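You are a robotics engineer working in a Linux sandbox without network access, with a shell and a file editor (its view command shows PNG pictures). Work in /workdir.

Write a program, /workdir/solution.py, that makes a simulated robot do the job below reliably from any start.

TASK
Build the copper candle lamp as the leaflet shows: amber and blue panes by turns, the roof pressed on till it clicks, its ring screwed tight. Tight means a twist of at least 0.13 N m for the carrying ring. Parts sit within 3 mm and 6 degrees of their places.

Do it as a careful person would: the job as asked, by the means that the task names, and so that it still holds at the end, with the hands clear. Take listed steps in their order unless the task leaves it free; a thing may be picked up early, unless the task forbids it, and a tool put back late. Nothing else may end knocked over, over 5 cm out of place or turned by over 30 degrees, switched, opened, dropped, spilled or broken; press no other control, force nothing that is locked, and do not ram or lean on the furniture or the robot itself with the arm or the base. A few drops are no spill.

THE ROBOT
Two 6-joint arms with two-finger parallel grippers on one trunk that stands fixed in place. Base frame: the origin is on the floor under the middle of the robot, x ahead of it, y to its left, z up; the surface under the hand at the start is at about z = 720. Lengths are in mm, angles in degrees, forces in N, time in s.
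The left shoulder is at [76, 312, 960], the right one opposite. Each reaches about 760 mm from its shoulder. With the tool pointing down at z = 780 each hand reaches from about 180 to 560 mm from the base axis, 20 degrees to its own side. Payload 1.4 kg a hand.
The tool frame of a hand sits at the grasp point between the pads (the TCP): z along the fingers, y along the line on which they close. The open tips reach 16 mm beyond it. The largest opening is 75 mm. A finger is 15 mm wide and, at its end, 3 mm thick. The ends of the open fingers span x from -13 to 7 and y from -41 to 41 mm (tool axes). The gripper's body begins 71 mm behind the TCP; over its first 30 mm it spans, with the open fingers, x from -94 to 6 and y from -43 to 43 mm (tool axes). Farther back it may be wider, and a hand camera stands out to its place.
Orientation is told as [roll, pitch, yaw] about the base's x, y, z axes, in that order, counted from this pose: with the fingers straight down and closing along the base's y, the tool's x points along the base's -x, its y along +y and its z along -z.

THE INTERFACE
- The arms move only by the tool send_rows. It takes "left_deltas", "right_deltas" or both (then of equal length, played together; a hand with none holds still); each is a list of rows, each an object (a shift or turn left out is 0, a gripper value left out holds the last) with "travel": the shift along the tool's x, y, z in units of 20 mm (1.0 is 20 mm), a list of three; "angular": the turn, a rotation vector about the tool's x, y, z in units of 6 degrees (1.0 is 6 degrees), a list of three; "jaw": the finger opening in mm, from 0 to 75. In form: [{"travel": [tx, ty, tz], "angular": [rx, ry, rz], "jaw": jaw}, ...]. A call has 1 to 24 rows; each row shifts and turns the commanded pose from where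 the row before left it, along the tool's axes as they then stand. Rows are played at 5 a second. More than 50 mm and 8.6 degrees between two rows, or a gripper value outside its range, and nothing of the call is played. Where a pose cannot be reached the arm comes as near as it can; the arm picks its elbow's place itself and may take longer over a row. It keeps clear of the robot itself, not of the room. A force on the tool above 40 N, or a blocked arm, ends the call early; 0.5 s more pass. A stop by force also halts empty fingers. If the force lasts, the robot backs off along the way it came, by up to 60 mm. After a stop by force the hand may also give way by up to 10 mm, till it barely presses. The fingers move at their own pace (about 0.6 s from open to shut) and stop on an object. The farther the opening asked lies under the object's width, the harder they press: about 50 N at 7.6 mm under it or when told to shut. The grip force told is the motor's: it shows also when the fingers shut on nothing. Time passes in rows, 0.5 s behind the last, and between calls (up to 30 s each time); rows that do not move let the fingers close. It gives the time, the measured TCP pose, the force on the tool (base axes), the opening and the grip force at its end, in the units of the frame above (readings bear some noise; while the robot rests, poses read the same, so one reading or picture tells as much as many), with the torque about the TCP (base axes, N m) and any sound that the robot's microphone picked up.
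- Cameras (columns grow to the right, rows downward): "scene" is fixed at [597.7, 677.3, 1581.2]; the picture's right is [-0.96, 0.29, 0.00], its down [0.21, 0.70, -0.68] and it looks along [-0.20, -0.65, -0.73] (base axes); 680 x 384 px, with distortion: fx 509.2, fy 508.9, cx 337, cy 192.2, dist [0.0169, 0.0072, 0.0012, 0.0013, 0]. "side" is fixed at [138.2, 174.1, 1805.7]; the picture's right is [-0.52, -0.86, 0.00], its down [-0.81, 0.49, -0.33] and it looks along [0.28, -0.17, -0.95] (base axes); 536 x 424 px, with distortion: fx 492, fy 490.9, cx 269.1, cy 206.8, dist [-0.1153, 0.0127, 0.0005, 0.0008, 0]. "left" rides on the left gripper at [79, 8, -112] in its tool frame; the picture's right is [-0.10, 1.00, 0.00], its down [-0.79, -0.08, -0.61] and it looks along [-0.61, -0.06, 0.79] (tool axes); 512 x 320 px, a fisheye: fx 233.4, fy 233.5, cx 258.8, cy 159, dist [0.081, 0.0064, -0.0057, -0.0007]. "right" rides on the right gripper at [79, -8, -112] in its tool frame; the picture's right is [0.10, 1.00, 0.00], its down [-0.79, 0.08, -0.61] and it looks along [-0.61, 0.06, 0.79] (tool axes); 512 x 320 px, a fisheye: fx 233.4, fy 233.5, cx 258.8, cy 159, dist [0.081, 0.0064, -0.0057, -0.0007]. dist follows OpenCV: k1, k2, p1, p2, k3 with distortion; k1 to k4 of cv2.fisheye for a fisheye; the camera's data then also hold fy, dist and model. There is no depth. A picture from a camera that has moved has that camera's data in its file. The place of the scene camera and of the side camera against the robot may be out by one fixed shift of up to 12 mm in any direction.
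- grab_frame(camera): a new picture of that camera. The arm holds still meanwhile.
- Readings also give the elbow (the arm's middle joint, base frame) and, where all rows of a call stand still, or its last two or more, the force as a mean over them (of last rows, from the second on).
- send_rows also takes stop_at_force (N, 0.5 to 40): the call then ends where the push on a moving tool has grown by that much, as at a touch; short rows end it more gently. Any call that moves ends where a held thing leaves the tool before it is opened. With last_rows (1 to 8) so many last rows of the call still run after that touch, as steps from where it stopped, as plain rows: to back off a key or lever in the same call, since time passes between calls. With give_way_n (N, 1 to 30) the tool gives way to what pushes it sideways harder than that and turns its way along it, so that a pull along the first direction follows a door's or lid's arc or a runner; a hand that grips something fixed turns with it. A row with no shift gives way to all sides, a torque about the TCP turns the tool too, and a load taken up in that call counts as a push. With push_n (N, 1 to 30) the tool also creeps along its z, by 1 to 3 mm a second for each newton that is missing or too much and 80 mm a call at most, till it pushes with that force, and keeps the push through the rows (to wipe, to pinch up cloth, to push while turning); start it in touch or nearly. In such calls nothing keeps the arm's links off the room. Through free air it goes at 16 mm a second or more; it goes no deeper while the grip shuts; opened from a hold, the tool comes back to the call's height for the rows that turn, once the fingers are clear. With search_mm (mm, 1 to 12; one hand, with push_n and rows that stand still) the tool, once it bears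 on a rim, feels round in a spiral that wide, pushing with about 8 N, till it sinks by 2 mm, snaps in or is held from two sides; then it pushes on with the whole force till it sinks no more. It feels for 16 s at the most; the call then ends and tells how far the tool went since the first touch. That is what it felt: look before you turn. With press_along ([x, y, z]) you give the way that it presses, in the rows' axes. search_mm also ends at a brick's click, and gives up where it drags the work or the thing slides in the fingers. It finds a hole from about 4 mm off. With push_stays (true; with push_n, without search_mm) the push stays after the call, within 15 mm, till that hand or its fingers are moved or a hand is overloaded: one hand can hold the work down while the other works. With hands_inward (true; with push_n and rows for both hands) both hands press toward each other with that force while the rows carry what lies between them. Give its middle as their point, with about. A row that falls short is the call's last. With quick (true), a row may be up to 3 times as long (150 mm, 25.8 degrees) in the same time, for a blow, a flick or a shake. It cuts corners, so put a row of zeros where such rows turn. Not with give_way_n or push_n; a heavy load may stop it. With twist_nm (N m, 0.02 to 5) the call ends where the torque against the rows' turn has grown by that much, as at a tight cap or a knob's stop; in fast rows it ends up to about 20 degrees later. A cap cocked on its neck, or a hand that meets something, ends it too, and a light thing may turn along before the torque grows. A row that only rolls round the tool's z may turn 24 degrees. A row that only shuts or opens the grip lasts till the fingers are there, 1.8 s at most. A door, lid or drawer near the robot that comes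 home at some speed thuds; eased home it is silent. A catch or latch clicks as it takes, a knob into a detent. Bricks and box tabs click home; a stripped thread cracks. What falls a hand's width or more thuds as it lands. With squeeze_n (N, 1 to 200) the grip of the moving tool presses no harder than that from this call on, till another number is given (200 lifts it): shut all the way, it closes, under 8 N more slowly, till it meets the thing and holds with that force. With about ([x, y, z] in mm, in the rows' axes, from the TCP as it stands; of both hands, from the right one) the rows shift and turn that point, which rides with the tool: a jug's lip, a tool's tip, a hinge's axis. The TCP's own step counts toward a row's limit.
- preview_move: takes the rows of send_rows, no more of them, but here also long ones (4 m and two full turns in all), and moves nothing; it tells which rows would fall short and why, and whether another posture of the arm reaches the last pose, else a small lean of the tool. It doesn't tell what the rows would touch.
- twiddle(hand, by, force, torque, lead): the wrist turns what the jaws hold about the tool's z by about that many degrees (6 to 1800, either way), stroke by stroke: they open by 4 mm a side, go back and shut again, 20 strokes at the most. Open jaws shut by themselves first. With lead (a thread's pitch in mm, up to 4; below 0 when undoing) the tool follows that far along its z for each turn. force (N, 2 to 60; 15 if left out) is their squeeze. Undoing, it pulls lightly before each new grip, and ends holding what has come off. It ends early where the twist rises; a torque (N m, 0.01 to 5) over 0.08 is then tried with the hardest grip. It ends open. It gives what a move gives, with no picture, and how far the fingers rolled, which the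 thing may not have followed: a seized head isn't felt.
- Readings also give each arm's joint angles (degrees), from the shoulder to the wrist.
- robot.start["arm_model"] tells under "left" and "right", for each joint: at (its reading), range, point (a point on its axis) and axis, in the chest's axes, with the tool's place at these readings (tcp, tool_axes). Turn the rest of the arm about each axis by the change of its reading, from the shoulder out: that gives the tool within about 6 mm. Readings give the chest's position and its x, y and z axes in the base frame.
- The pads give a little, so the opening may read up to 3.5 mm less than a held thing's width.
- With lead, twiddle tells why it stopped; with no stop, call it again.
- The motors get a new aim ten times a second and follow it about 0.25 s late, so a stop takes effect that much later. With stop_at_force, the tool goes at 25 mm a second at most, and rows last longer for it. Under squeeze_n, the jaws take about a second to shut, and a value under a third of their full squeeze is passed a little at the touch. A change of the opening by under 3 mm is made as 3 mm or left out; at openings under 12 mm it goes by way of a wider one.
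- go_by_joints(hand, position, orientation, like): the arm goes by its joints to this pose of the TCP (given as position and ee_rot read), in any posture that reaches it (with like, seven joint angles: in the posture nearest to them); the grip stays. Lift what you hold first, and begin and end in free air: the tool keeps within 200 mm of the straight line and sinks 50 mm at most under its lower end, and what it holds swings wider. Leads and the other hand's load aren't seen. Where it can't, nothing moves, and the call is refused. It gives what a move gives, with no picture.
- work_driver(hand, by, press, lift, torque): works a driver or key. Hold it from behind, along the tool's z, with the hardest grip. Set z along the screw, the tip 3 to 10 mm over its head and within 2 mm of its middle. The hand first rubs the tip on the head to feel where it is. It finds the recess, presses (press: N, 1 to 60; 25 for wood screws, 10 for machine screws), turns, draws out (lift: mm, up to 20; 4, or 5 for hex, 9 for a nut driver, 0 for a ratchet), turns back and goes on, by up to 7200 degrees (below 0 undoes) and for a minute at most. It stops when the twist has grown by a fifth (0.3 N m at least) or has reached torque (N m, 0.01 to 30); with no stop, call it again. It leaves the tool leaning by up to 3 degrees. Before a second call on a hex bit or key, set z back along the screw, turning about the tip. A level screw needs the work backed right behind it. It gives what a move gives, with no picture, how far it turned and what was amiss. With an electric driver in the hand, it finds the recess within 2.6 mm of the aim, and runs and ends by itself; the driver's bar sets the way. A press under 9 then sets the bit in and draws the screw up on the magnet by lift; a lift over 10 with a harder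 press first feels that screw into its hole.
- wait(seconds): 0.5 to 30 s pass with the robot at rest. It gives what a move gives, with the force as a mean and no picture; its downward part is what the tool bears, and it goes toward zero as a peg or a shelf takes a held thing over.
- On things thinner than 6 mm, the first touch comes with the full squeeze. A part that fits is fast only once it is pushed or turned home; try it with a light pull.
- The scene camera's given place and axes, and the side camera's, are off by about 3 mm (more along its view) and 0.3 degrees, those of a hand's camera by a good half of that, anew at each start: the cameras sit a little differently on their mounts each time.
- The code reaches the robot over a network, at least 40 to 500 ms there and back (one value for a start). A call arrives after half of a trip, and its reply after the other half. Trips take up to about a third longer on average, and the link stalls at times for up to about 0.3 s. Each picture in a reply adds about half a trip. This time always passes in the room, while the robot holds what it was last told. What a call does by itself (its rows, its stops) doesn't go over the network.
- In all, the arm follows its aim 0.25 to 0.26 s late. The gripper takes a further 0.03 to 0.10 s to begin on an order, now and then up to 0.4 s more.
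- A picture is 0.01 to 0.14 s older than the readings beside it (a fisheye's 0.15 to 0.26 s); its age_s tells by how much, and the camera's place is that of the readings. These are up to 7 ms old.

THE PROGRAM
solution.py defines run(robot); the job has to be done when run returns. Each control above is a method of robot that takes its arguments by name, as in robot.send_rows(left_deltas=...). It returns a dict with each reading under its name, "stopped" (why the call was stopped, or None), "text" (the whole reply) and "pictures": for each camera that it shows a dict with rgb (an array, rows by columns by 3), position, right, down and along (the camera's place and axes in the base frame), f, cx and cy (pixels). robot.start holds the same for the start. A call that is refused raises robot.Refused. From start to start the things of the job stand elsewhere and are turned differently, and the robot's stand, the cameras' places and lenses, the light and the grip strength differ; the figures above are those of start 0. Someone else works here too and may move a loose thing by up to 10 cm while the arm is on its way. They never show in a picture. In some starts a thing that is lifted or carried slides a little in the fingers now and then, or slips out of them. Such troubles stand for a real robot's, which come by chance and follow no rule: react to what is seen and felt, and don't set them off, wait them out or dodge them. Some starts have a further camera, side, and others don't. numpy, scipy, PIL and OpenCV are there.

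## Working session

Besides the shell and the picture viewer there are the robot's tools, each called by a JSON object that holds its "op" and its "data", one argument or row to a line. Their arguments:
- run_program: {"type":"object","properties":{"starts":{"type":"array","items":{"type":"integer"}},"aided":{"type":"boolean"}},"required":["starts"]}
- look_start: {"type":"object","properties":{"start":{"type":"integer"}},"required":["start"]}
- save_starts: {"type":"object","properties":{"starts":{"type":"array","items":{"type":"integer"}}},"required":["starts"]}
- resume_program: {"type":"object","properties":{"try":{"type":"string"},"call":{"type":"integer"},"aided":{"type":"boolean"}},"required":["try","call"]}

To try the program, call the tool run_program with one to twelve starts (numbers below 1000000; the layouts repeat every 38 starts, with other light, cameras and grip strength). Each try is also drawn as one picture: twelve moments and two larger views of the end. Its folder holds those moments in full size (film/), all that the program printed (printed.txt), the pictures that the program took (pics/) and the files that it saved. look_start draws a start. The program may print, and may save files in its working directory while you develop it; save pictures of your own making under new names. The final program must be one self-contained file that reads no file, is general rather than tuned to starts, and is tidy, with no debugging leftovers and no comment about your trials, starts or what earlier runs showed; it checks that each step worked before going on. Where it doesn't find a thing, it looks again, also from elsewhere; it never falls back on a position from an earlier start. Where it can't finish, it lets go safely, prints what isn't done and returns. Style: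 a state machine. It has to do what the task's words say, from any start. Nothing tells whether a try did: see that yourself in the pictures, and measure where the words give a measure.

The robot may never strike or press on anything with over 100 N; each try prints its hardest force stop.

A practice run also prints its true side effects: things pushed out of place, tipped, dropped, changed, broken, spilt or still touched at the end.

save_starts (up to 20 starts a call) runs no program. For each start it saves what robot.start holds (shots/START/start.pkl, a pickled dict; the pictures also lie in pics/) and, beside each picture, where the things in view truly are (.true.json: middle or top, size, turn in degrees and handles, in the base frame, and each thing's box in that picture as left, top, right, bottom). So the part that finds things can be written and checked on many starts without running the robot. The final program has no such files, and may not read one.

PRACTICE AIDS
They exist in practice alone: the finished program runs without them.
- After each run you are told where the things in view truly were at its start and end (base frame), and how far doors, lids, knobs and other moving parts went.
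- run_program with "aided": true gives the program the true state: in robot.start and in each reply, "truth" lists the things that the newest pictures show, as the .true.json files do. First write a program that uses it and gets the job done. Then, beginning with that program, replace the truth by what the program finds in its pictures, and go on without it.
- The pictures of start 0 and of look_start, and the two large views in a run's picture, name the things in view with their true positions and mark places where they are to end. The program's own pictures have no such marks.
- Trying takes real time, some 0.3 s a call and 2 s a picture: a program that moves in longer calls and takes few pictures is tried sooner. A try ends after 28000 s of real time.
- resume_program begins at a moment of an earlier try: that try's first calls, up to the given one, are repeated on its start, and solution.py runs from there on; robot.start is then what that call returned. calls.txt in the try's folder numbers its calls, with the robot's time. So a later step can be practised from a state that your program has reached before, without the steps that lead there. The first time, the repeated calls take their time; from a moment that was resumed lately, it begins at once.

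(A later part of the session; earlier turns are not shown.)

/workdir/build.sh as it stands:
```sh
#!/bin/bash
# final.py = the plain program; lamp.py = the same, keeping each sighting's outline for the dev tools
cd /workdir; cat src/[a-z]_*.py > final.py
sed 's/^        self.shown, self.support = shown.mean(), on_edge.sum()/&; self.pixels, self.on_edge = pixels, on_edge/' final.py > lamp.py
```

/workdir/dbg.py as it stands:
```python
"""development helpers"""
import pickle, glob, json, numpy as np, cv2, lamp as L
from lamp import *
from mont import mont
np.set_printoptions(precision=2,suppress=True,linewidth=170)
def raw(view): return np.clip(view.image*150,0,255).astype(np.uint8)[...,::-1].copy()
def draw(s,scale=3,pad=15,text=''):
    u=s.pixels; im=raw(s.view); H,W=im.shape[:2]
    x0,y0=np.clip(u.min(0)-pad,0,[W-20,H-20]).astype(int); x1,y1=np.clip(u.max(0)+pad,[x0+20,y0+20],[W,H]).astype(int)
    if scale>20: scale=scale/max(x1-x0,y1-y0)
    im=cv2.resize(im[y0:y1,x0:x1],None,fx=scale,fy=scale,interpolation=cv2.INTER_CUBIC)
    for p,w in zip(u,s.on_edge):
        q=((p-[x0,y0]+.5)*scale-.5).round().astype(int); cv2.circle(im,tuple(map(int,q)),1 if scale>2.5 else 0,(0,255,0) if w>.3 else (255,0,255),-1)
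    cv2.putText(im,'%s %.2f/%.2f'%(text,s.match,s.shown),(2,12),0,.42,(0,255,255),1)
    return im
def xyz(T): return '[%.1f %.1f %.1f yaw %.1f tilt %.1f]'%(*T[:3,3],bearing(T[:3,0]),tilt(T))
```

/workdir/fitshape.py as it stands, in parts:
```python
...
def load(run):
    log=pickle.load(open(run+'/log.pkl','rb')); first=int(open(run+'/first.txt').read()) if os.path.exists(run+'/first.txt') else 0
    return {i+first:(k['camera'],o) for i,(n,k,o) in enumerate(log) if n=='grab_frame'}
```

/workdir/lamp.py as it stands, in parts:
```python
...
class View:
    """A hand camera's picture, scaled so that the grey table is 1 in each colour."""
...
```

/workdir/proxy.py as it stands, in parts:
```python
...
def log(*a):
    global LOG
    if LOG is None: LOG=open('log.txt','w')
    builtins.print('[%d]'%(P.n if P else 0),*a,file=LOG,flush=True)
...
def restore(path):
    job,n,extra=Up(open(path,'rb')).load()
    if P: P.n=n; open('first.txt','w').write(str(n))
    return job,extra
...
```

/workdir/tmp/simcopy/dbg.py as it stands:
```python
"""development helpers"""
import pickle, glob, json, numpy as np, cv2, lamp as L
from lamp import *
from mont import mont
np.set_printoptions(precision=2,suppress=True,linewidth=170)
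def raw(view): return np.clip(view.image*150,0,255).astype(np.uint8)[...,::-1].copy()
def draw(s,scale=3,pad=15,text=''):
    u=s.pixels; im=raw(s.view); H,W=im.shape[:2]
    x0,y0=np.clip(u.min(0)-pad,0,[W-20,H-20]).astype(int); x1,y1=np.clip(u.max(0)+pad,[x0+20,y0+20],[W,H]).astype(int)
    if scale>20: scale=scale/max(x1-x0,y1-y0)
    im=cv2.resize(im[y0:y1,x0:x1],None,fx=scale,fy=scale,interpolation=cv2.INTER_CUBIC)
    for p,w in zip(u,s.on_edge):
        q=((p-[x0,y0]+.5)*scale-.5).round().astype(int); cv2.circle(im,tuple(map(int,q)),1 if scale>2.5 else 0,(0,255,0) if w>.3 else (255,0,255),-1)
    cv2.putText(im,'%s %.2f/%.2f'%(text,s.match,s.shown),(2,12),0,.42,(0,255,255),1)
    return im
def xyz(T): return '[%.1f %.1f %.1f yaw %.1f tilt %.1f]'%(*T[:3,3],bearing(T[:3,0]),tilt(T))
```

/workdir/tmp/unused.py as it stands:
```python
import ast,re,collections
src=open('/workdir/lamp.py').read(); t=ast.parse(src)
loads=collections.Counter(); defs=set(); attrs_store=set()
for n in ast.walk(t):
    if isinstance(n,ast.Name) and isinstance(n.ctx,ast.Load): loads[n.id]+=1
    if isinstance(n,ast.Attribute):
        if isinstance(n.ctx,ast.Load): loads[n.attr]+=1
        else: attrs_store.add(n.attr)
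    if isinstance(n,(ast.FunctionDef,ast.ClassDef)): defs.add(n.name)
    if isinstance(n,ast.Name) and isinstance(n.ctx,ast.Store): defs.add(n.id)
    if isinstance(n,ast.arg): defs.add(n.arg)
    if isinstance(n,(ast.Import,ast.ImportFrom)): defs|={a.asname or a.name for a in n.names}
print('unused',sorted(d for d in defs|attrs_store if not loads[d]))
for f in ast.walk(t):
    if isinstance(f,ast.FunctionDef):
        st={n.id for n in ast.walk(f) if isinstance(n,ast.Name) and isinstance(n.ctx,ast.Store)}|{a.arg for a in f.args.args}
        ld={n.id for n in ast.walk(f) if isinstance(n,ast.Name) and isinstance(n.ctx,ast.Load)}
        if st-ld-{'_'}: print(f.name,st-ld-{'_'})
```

View /workdir/tmp/m.png

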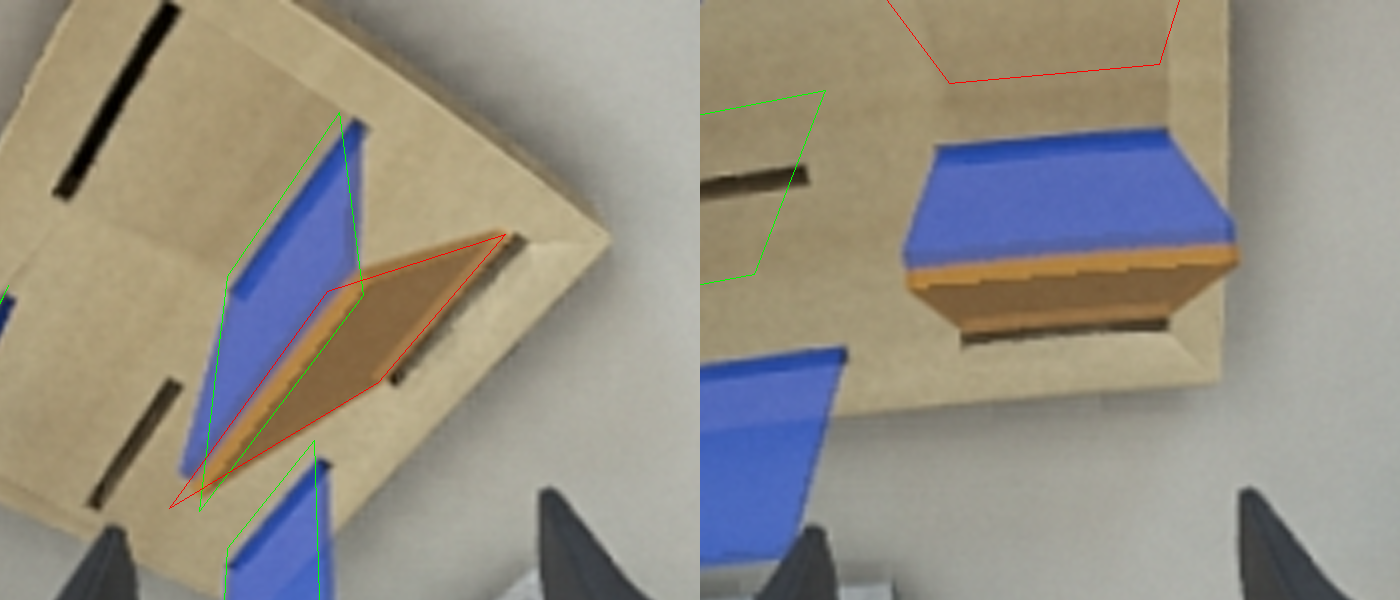

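```bash
cd /workdir; cat src/a_*.py | sed -n 60,200p; python - <<'EOF'
import sys; sys.path.insert(0,'/workdir')
from proxy import *
log_=pickle.load(open('/workdir/runs/081_start21/log.pkl','rb')); first=336
j,_=restore('/workdir/runs/081_start21/snap_recover380.pkl')
for c in (378,380):
    name,k,o=log_[c-first]; p=o['pictures']['left']; v=View('left',p,j.calibration)
    print(c,p['position'],p['along'],p.get('age_s'),v.joints,xyz(v.tool)); print(o['text'][:400])
print(j.arms['left'].aim_joints, j.arms['left'].joints)
print(log_[379-first][2]['text'][:900]); print(log_[381-first][2]['text'][:900])
EOF
```

```text
    return np.asarray(points, float) @ matrix[:3, :3].T + matrix[:3, 3]


def turn_vector(matrix):
    return Rotation.from_matrix(matrix[:3, :3]).as_rotvec(degrees=True)


def turn_about(point, vector):
    return shift(*point) @ turn(*vector) @ shift(*-np.asarray(point, float))


def gap(a, b):
    """Distance and angle between two poses."""
    cosine = (np.sum(a[:3, :3] * b[:3, :3]) - 1) / 2
    return np.linalg.norm(a[:3, 3] - b[:3, 3]), np.degrees(np.arccos(np.clip(cosine, -1, 1)))


def between(a, b, share):
    rotation = a @ turn(*turn_vector(inverse(a) @ b) * share)
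    return pose(rotation[:3, :3], a[:3, 3] + share * (b[:3, 3] - a[:3, 3]))


def bearing(vector):
    return np.degrees(np.arctan2(vector[1], vector[0]))


def tilt(matrix):
    return np.degrees(np.arccos(np.clip(matrix[2, 2], -1, 1)))


def wrap(angle, period=360.0):
    return (angle + period / 2) % period - period / 2


def unit(vector):
    return vector / (np.linalg.norm(vector, axis=-1, keepdims=True) + 1e-9)


def ramp(value, zero, one):
    return np.clip((value - zero) / (one - zero), 0, 1)


def tool_pose(at, yaw, lean):
    """Fingers down, then leant so that they point toward the bearing yaw."""
    return shift(*at) @ turn(z=yaw) @ turn(y=180 - lean)


# ---------------------------------------------------------------- arm kinematics

SHOULDER = {"left": np.array([60.0, 300.0, 960.0]), "right": np.array([60.0, -300.0, 960.0])}
SHOULDER_OFFSET, UPPER_ARM, FOREARM, FOREARM_BEND, WRIST_LINK = 20.0, 264.0, 252.25, 13.76, 74.0
WRIST_IN_TOOL = np.array([-44.0, 0.0, -166.3])
HEADING_PLAY = 0.13
JOINT_LOW = np.array([-148.0, -88.0, 24.0, -88.0, -88.0, -118.0])
JOINT_HIGH = np.array([148.0, 118.0, 175.0, 88.0, 88.0, 118.0])


def arm_chain(side, joints):
    """Shoulder, elbow and both wrist points, and the tool's pose."""
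    heading, upper, elbow, pitch, sideways, roll = np.radians(joints)
    out = np.array([np.cos(heading), np.sin(heading), 0.0])
    across = np.array([-out[1], out[0], 0.0])
    slope = upper + elbow + pitch
    angles = np.array([np.pi / 2, upper, upper + elbow - np.radians(FOREARM_BEND), slope])
    ways = np.outer(np.sin(angles), out) + np.outer(np.cos(angles), UP)
    lengths = np.array([[SHOULDER_OFFSET], [UPPER_ARM], [FOREARM], [WRIST_LINK]])
    points = SHOULDER[side] + np.cumsum(lengths * ways, axis=0)
    z = np.cos(sideways) * ways[3] + np.sin(sideways) * across
    x0 = np.cos(slope) * out - np.sin(slope) * UP
    y0 = np.cos(sideways) * across - np.sin(sideways) * ways[3]
    axes = np.array([np.cos(roll) * x0 + np.sin(roll) * y0, np.cos(roll) * y0 - np.sin(roll) * x0, z]).T
    return points, pose(axes, points[3] - axes @ WRIST_IN_TOOL)


def forward(side, joints):
    return arm_chain(side, joints)[1]


def solve_joints(side, tool):
    """Joint angles for a tool pose; a pose out of reach gives a straight elbow."""
    wrist = apply(tool, WRIST_IN_TOOL) - SHOULDER[side]
    heading = np.arctan2(wrist[1], wrist[0])
    out = np.array([np.cos(heading), np.sin(heading), 0.0])
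    across = np.array([-out[1], out[0], 0.0])
    x, z = tool[:3, 0], tool[:3, 2]
    slope = np.arctan2(z @ out, z[2]) % (2 * np.pi)
    sideways = np.arcsin(np.clip(z @ across, -1, 1))
    far = wrist @ out - SHOULDER_OFFSET - WRIST_LINK * np.sin(slope)
    high = wrist[2] - WRIST_LINK * np.cos(slope)
    span = np.hypot(far, high)
    cosine = (UPPER_ARM ** 2 + span ** 2 - FOREARM ** 2) / (2 * UPPER_ARM * span)
    upper = np.arctan2(far, high) - np.arccos(np.clip(cosine, -1, 1))
    fore = np.arctan2(far - UPPER_ARM * np.sin(upper), high - UPPER_ARM * np.cos(upper))
    elbow = fore - upper + np.radians(FOREARM_BEND)
    x0 = np.cos(slope) * out - np.sin(slope) * UP
    y0 = np.cos(sideways) * across - np.sin(sideways) * (np.sin(slope) * out + np.cos(slope) * UP)
    return np.degrees([heading, upper, elbow, slope - upper - elbow, sideways, np.arctan2(x @ y0, x @ x0)])


def joint_margin(joints):
    return min((joints - JOINT_LOW).min(), (JOINT_HIGH - joints).min())


def sag(joints):
    """How far the wrist joints yield under the hand's own weight."""
    slope, sideways = np.radians([joints[1:4].sum(), joints[4]])
    return np.array([0, 0, 0, 1.1 * np.sin(slope), -1.0 * np.sin(sideways), 0])


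def read_pose(reply, side):
    axes = Rotation.from_euler("xyz", reply[side + "_ee_rot"], degrees=True).as_matrix()
    return pose(axes @ np.diag([-1.0, 1.0, -1.0]), reply[side + "_position"])


def picture_pose(picture):
    u, _, vt = np.linalg.svd(np.array([picture["right"], picture["down"], picture["along"]]).T)
    return pose(u @ vt, picture["position"])


class Calibration:
    """Kalman filter over each arm's joint offsets and camera mount, and the frame's place."""

    ARM_SPREAD = [0.5, 0.7, 0.7, 2.8, 0.7, 2.6, 0.2, 0.2, 0.2, 1.2, 1.2, 1.5]
    ARM_NOISE = [0.2, 0.2, 0.2, 0.9, 0.9, 0.9]
    FIRST = {"left": 0, "right": 12}
    PLACE = slice(24, 27)

    def __init__(self, start):
        self.state, self.known = np.zeros(27), set()
        self.covariance = np.diag(np.square(self.ARM_SPREAD * 2 + [100.0] * 3))
        self.given_mount = {side: inverse(read_pose(start, side)) @ picture_pose(start["pictures"][side])
                            for side in SHOULDER}

    def errors(self, side, state=None):
        return (self.state if state is None else state)[self.FIRST[side]:][:12]

    def tool(self, side, joints, state=None):
        return forward(side, joints + self.errors(side, state)[:6] + sag(joints))

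    def joints_for(self, side, tool):
        joints = solve_joints(side, tool) - self.errors(side)[:6]
378 [478.6 320.1 962.3] [ 0.45 -0.63 -0.63] 0.207 [-9.08 46.2  64.03 57.5  -6.45 44.55] [523.1 256.3 864.8 yaw 129.9 tilt 169.8]
taken
380 [481.3 238.3 985.7] [ 0.84 -0.11 -0.54] 0.212 [-8.43 64.74 21.77 73.93  2.06 -4.43] [579.1 245.5 898.5 yaw -179.8 tilt 164.9]
taken
[-8.52 63.97 23.86 86.2   2.62 -5.13] [-8.56 64.44 22.45 74.62  2.11 -4.49]
clock: 658.2
left_position: [588.8, 224.3, 905.3]
left_ee_rot: [0.6, -18.6, -3.7]
left_force: [-5.9, 0.6, -3.6]
left_ft_torque: [-0.16, -1.09, 0.0]
left_opening: 65.9
left_grasp_force: 0.0
left_joint angles: [8.4, 64.2, 0.0, 22.8, 74.4, 92.1, 4.5]
left_elbow: [315.1, 261.9, 1074.9]
right_position: [282.0, -255.5, 1028.9]
right_ee_rot: [0.4, -8.3, 12.4]
right_force: [-0.1, -0.1, 0.3]
right_ft_torque: [0.01, 0.01, 0.05]
right_opening: 74.5
right_grasp_force: 0.1
right_joint angles: [11.2, -6.9, 0.0, 99.0, 79.6, 89.4, -1.2]
right_elbow: [49.0, -302.0, 1222.0]
left joints allow a turn about the tool's z of: [120.0, -110.0]
chest position: [0.1, 0.0, 960.0]
chest axes: [[1.0, 0.0, 0.0], [0.0, 1.0, 0.0], [0.0, 0.0, 1.0]]
clock: 660.0
left_position: [591.1, 224.2, 888.4]
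left_ee_rot: [0.7, -18.1, -3.8]
left_force: [6.3, 0.3, -1.2]
left_mean force: [-14.91, 2.36, -6.89]
left_ft_torque: [-0.02, -0.04, 0.04]
left_opening: 65.9
left_grasp_force: 0.1
left_joint angles: [8.4, 64.5, 0.0, 26.3, 71.2, 92.1, 4.4]
left_elbow: [315.0, 261.9, 1073.9]
right_position: [282.0, -255.4, 1028.9]
right_ee_rot: [0.4, -8.3, 12.4]
right_force: [-0.6, 1.5, 0.2]
right_mean force: [0.1, 0.16, 0.13]
right_ft_torque: [-0.03, 0.03, 0.01]
right_opening: 74.5
right_grasp_force: 0.1
right_joint angles: [11.2, -6.9, 0.0, 99.0, 79.6, 89.4, -1.2]
right_elbow: [49.0, -302.0, 1222.0]
chest position: [0.2, 0.0, 960.0]
chest axes: [[1.0, 0.0, -0.0001], [0.0, 1.0, 0.0], [0.0001, 0.0, 1.0]]
stops so far: 1, the hardest at 40 N
stopped (left hand): the force on the tool passed its limit at 40 N (the readings are from after the stop); the commande
```

```bash
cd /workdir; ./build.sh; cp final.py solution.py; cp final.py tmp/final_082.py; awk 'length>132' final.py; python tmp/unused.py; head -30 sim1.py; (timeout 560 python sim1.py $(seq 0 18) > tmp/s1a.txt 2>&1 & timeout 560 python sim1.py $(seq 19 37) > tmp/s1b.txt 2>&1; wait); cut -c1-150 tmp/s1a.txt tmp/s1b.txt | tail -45
```

```text
unused ['_']
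"""whole job on a kinematic stand-in with perfect sight: tests plans and routes offline"""
import sys,time,builtins
from dbg import *
from sim0 import Fake
from lay import layout
class Refused(Exception): pass
Fake.Refused=Refused
Fake.wait=lambda s,seconds: dict(s.o)
def truth_things(n):
    D=layout(n); T={}
    def std(name):
        t=D[name][0]; return shift(*t['centre'][:2],TABLE)@turn(z=t['yaw'])
    T['frame']=std('copper frame'); T['roof']=std('copper roof'); T['holder']=std('candle holder'); T['candle']=std('short candle')
    t=D['carrying ring'][0]
    if t['tilt']>45:
        r=turn(z=t['yaw'])@RING.rests[0][0]; T['ring']=shift(*(np.array(t['centre'])-apply(r,RING.centre))[:2],TABLE)@r
    else: T['ring']=std('carrying ring')
    P={c:np.array([t['centre'][:2] for t in D[c+' pane']]) for c in ('amber','blue')}
    mid=np.vstack(list(P.values())).mean(0); best=None
    for yaw in (90,-90):
        R=shift(*mid,TABLE)@turn(z=D['blue pane'][0]['yaw']+yaw)
        e=sum(np.linalg.norm(P[k.split()[0]]-(R@s)[:2,3],axis=1).min() for k,s in RACK_SLOTS.items())
        if best is None or e<best[0]: best=(e,R)
    T['rack']=best[1]
    front=np.min([t['centre'][:2] for t in D['button peg']],0)[0]-129 if 'button peg' in D else 300
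    return T,front,best[0]
def patch():
    Arm.look=lambda a: None
    Scout.sight_across=staticmethod(lambda *a: None); Scout.sight_cup=lambda *a: None; Scout.look_over=lambda *a: None
    Scout.sight=lambda s,v,name,turned=0,again=False: None
0  hrR0.49 ceR0.80 SLIDE:feR0.40 a3L0.40 a2L0.43 a1L0.43 b3L0.45 b2L0.45 b1L0.45 rfR1.00 !pressL10 MOVE:rgR0.20 rgR0.65* !The lamp is built. strokes 1
1  hrR0.49 ceL0.80 SLIDE:feR0.40 a3L0.40 a2L0.41 a1L0.41 b3L0.41 b2L0.41 b1L0.41 rfR1.00 !pressL10 rgR0.64* !The lamp is built. strokes 12 rows 1882 2
2  hrL0.49 ceL0.80 SLIDE:feR0.40 a1L0.40 a3L0.47 a2L0.47 b2L0.49 b1L0.49 b3L0.49 rfR0.98 !pressL10 rgR0.46* !The lamp is built. strokes 12 rows 1867 2
3  hrR0.48 ceR0.80 SLIDE:feR0.40 a3L0.40 a2L0.48 a1L0.48 b2L0.48 b3L0.48 b1L0.48 rfR0.99 !pressL10 rgR0.63* !The lamp is built. strokes 12 rows 1800 2
4  hrL0.49 ceL0.80 SLIDE:feR0.40 a2L0.40 a1L0.45 a3L0.45 b3L0.47 b1L0.47 b2L0.47 rfR1.00 !pressL10 MOVE:rgR0.22 rgR0.63* !The lamp is built. strokes 1
5  hrR0.49 ceR0.80 SLIDE:feR0.40 a2L0.40 a1L0.46 a3L0.46 b3L0.47 b2L0.47 b1L0.47 rfR0.99 !pressL10 rgR0.66* !The lamp is built. strokes 12 rows 1876 2
6  hrL0.49 ceL0.73 a3L0.40 a1L0.44 a2L0.44 b2L0.45 b1L0.45 b3L0.45 rfR1.00 !pressL10 MOVE:rgR0.21 rgR0.67* !The lamp is built. strokes 12 rows 1811 23
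7  SLIDE:feR0.30 hrR0.30 ceR0.76 SLIDE:feR0.40 a3L0.40 a2L0.41 a1L0.41 b2L0.41 b1L0.41 b3L0.41 rfR1.00 !pressL10 rgR0.53* !The lamp is built. strokes 
8  hrL0.33 ceL0.69 SLIDE:feR0.40 a2L0.40 a3L0.41 a1L0.41 b1L0.41 b2L0.41 b3L0.41 rfR1.00 !pressL10 rgR0.40* !The lamp is built. strokes 12 rows 1831 1
9  hrR0.44 ceL0.80 SLIDE:feR0.40 a1L0.40 a2L0.47 a3L0.47 b2L0.48 b1L0.48 b3L0.48 rfR0.95 !pressL10 rgR0.09* !The lamp is built. strokes 12 rows 1908 3
10  hrR0.49 ceR0.79 a2L0.37 a3L0.37 a1L0.37 b3L0.38 b1L0.38 b2L0.38 rfR0.99 !pressR10 rgR0.63* !The lamp is built. strokes 12 rows 1779 17s
11  hrR0.46 ceR0.76 SLIDE:feR0.35 a2L0.35 a1L0.35 a3L0.35 b3L0.35 b2L0.35 b1L0.35 rfR1.00 !pressR17 rgR0.54* !The lamp is built. strokes 12 rows 1838 
12  hrL0.37 MOVE:ceL0.24 ceL0.78 a2L0.40 a3L0.41 a1L0.41 b1L0.41 b2L0.41 b3L0.41 rfR1.00 !pressL10 MOVE:rgR0.18 rgR0.61* !The lamp is built. strokes 1
13  hrR0.42 ceL0.80 a3L0.37 a1L0.37 a2L0.37 b2L0.37 b1L0.37 b3L0.37 rfR1.00 !pressR10 rgR0.67* !The lamp is built. strokes 12 rows 1827 19s
14  MOVE:hrR0.43 hrR0.49 ceL0.79 SLIDE:feL0.40 a1L0.40 a3L0.47 a2L0.47 b3L0.48 b2L0.48 b1L0.48 rfR0.99 !pressL10 rgR0.66* !The lamp is built. strokes 
15  hrL0.49 ceL0.76 SLIDE:feR0.40 a2L0.40 a3L0.41 a1L0.41 b3L0.41 b2L0.41 b1L0.41 rfR1.00 !pressL10 rgR0.54* !The lamp is built. strokes 12 rows 1845 
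16  hrR0.49 ceR0.80 a2L0.34 a1L0.34 a3L0.34 b3L0.36 b1L0.36 b2L0.36 rfR1.00 !pressL10 rgR0.15* !The lamp is built. strokes 12 rows 1851 22s
17  MOVE:hrR0.45 hrL0.45 ceL0.76 SLIDE:feR0.40 a2L0.40 a1L0.41 a3L0.41 b3L0.41 b2L0.41 b1L0.41 rfR1.00 !pressL10 rgR0.66* !The lamp is built. strokes 
18  hrL0.49 ceL0.71 SLIDE:feR0.40 a1L0.40 a3L0.48 a2L0.48 b3L0.48 b2L0.48 b1L0.48 rfR0.99 !pressL10 rgR0.42* !The lamp is built. strokes 12 rows 1846 
19  SLIDE:feL0.49 hrL0.49 ceL0.80 a2L0.34 a1L0.34 a3L0.34 b2L0.34 b3L0.34 b1L0.34 rfR1.00 !pressL10 rgR0.67* !The lamp is built. strokes 12 rows 1874 
20  hrL0.40 ceL0.61 SLIDE:feR0.40 a2L0.40 a3L0.48 a1L0.48 b3L0.48 b2L0.48 b1L0.48 rfR1.00 !pressL10 MOVE:rgR0.11 rgR0.67* !The lamp is built. strokes 
21  hrR0.45 ceR0.76 SLIDE:feR0.40 a2L0.40 a1L0.46 a3L0.46 b1L0.46 b2L0.46 b3L0.46 rfR1.00 !pressL10 rgR0.60* !The lamp is built. strokes 12 rows 1832 
22  hrR0.49 ceR0.79 SLIDE:feL0.40 a1L0.40 a3L0.48 a2L0.48 b3L0.48 b2L0.48 b1L0.48 rfR1.00 !pressL10 rgR0.66* !The lamp is built. strokes 12 rows 1824 
23  hrR0.49 ceL0.76 SLIDE:feL0.40 a2L0.40 a3L0.48 a1L0.48 b3L0.49 b2L0.49 b1L0.49 rfR0.99 !pressL10 rgR0.66* !The lamp is built. strokes 12 rows 1859 
24  hrR0.49 ceL0.80 SLIDE:feR0.40 a2L0.40 a1L0.45 a3L0.45 b1L0.45 b2L0.45 b3L0.45 rfR1.00 !pressL10 rgR0.65* !Setback: the left arm can't reach along 
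25  MOVE:hrR0.48 hrL0.49 ceL0.77 SLIDE:feL0.40 a3L0.40 a2L0.47 a1L0.47 b2L0.47 b3L0.47 b1L0.47 rfR0.99 !pressL10 rgR0.63* !The lamp is built. strokes 
26  hrL0.49 ceL0.76 SLIDE:feR0.40 a3L0.40 a2L0.48 a1L0.48 b1L0.48 b3L0.48 b2L0.48 rfR1.00 !pressL10 rgR0.63* !The lamp is built. strokes 12 rows 1851 
27  hrL0.37 ceL0.80 SLIDE:feR0.40 a1L0.40 a3L0.48 a2L0.48 b3L0.49 b2L0.49 b1L0.49 rfR0.91 !pressL10 rgR0.56* !The lamp is built. strokes 12 rows 1853 
28  hrR0.48 ceL0.80 a3L0.29 a1L0.29 a2L0.29 b2L0.29 b3L0.29 b1L0.29 rfR0.72 !pressR17 rgR0.44* !The lamp is built. strokes 12 rows 1790 16s
29  hrR0.49 ceL0.76 SLIDE:feL0.40 a2L0.40 a3L0.43 a1L0.43 b2L0.43 b3L0.43 b1L0.43 rfR0.99 !pressL10 rgR0.60* !The lamp is built. strokes 12 rows 1811 
30  hrL0.30 ceL0.67 SLIDE:feL0.40 a2L0.40 a1L0.47 a3L0.47 b3L0.48 b2L0.48 b1L0.48 rfR0.95 !pressL10 rgR0.67* !The lamp is built. strokes 12 rows 1810 
31  hrR0.49 ceR0.28 SLIDE:feR0.36 a2L0.36 a1L0.36 a3L0.36 b3L0.37 b2L0.37 b1L0.37 rfR1.00 !pressL17 rgR0.79 !The lamp is built. strokes 12 rows 1747 1
32  hrR0.49 ceR0.80 SLIDE:feR0.30 a2L0.30 a3L0.30 a1L0.30 b3L0.33 b2L0.33 b1L0.33 rfR0.98 !pressL17 rgL0.25* !The lamp is built. strokes 12 rows 1769 
33  hrR0.49 ceR0.76 SLIDE:feR0.40 a1L0.40 a3L0.48 a2L0.48 b3L0.49 b2L0.49 b1L0.49 rfR1.00 !pressL10 rgR0.61* !The lamp is built. strokes 12 rows 1829 
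34  SLIDE:feL0.39 hrR0.39 ceL0.80 a3L0.12 a2L0.30 a1L0.30 b2L0.30 b1L0.30 b3L0.30 rfR0.93 !pressL17 rgR0.46* !The lamp is built. strokes 12 rows 1811 
35  hrL0.49 ceR0.80 SLIDE:feL0.40 a2L0.40 a1L0.47 a3L0.47 b3L0.48 b2L0.48 b1L0.48 rfR1.00 !pressL10 rgR0.62* !The lamp is built. strokes 12 rows 1915 
36  hrL0.49 ceR0.80 SLIDE:feL0.40 a2L0.40 a1L0.48 a3L0.48 b3L0.48 b2L0.48 b1L0.48 rfR1.00 !pressL10 rgR0.67* !The lamp is built. strokes 12 rows 1884 
37  hrL0.49 ceL0.67 SLIDE:feL0.40 a2L0.40 a3L0.48 a1L0.48 b3L0.49 b2L0.49 b1L0.49 rfR1.00 !pressL10 rgR0.60* !The lamp is built. strokes 12 rows 1802 
```

```bash
cd /workdir; grep -c "lamp is built" tmp/s1a.txt tmp/s1b.txt; grep -h "Setback" tmp/s1a.txt tmp/s1b.txt | cut -c1-400; cmp final.py solution.py && echo same
```

```text
tmp/s1a.txt:19
tmp/s1b.txt:19
24  hrR0.49 ceL0.80 SLIDE:feR0.40 a2L0.40 a1L0.45 a3L0.45 b1L0.45 b2L0.45 b3L0.45 rfR1.00 !pressL10 rgR0.65* !Setback: the left arm can't reach along its line !The lamp is built. strokes 13 rows 1970 23s
same
```

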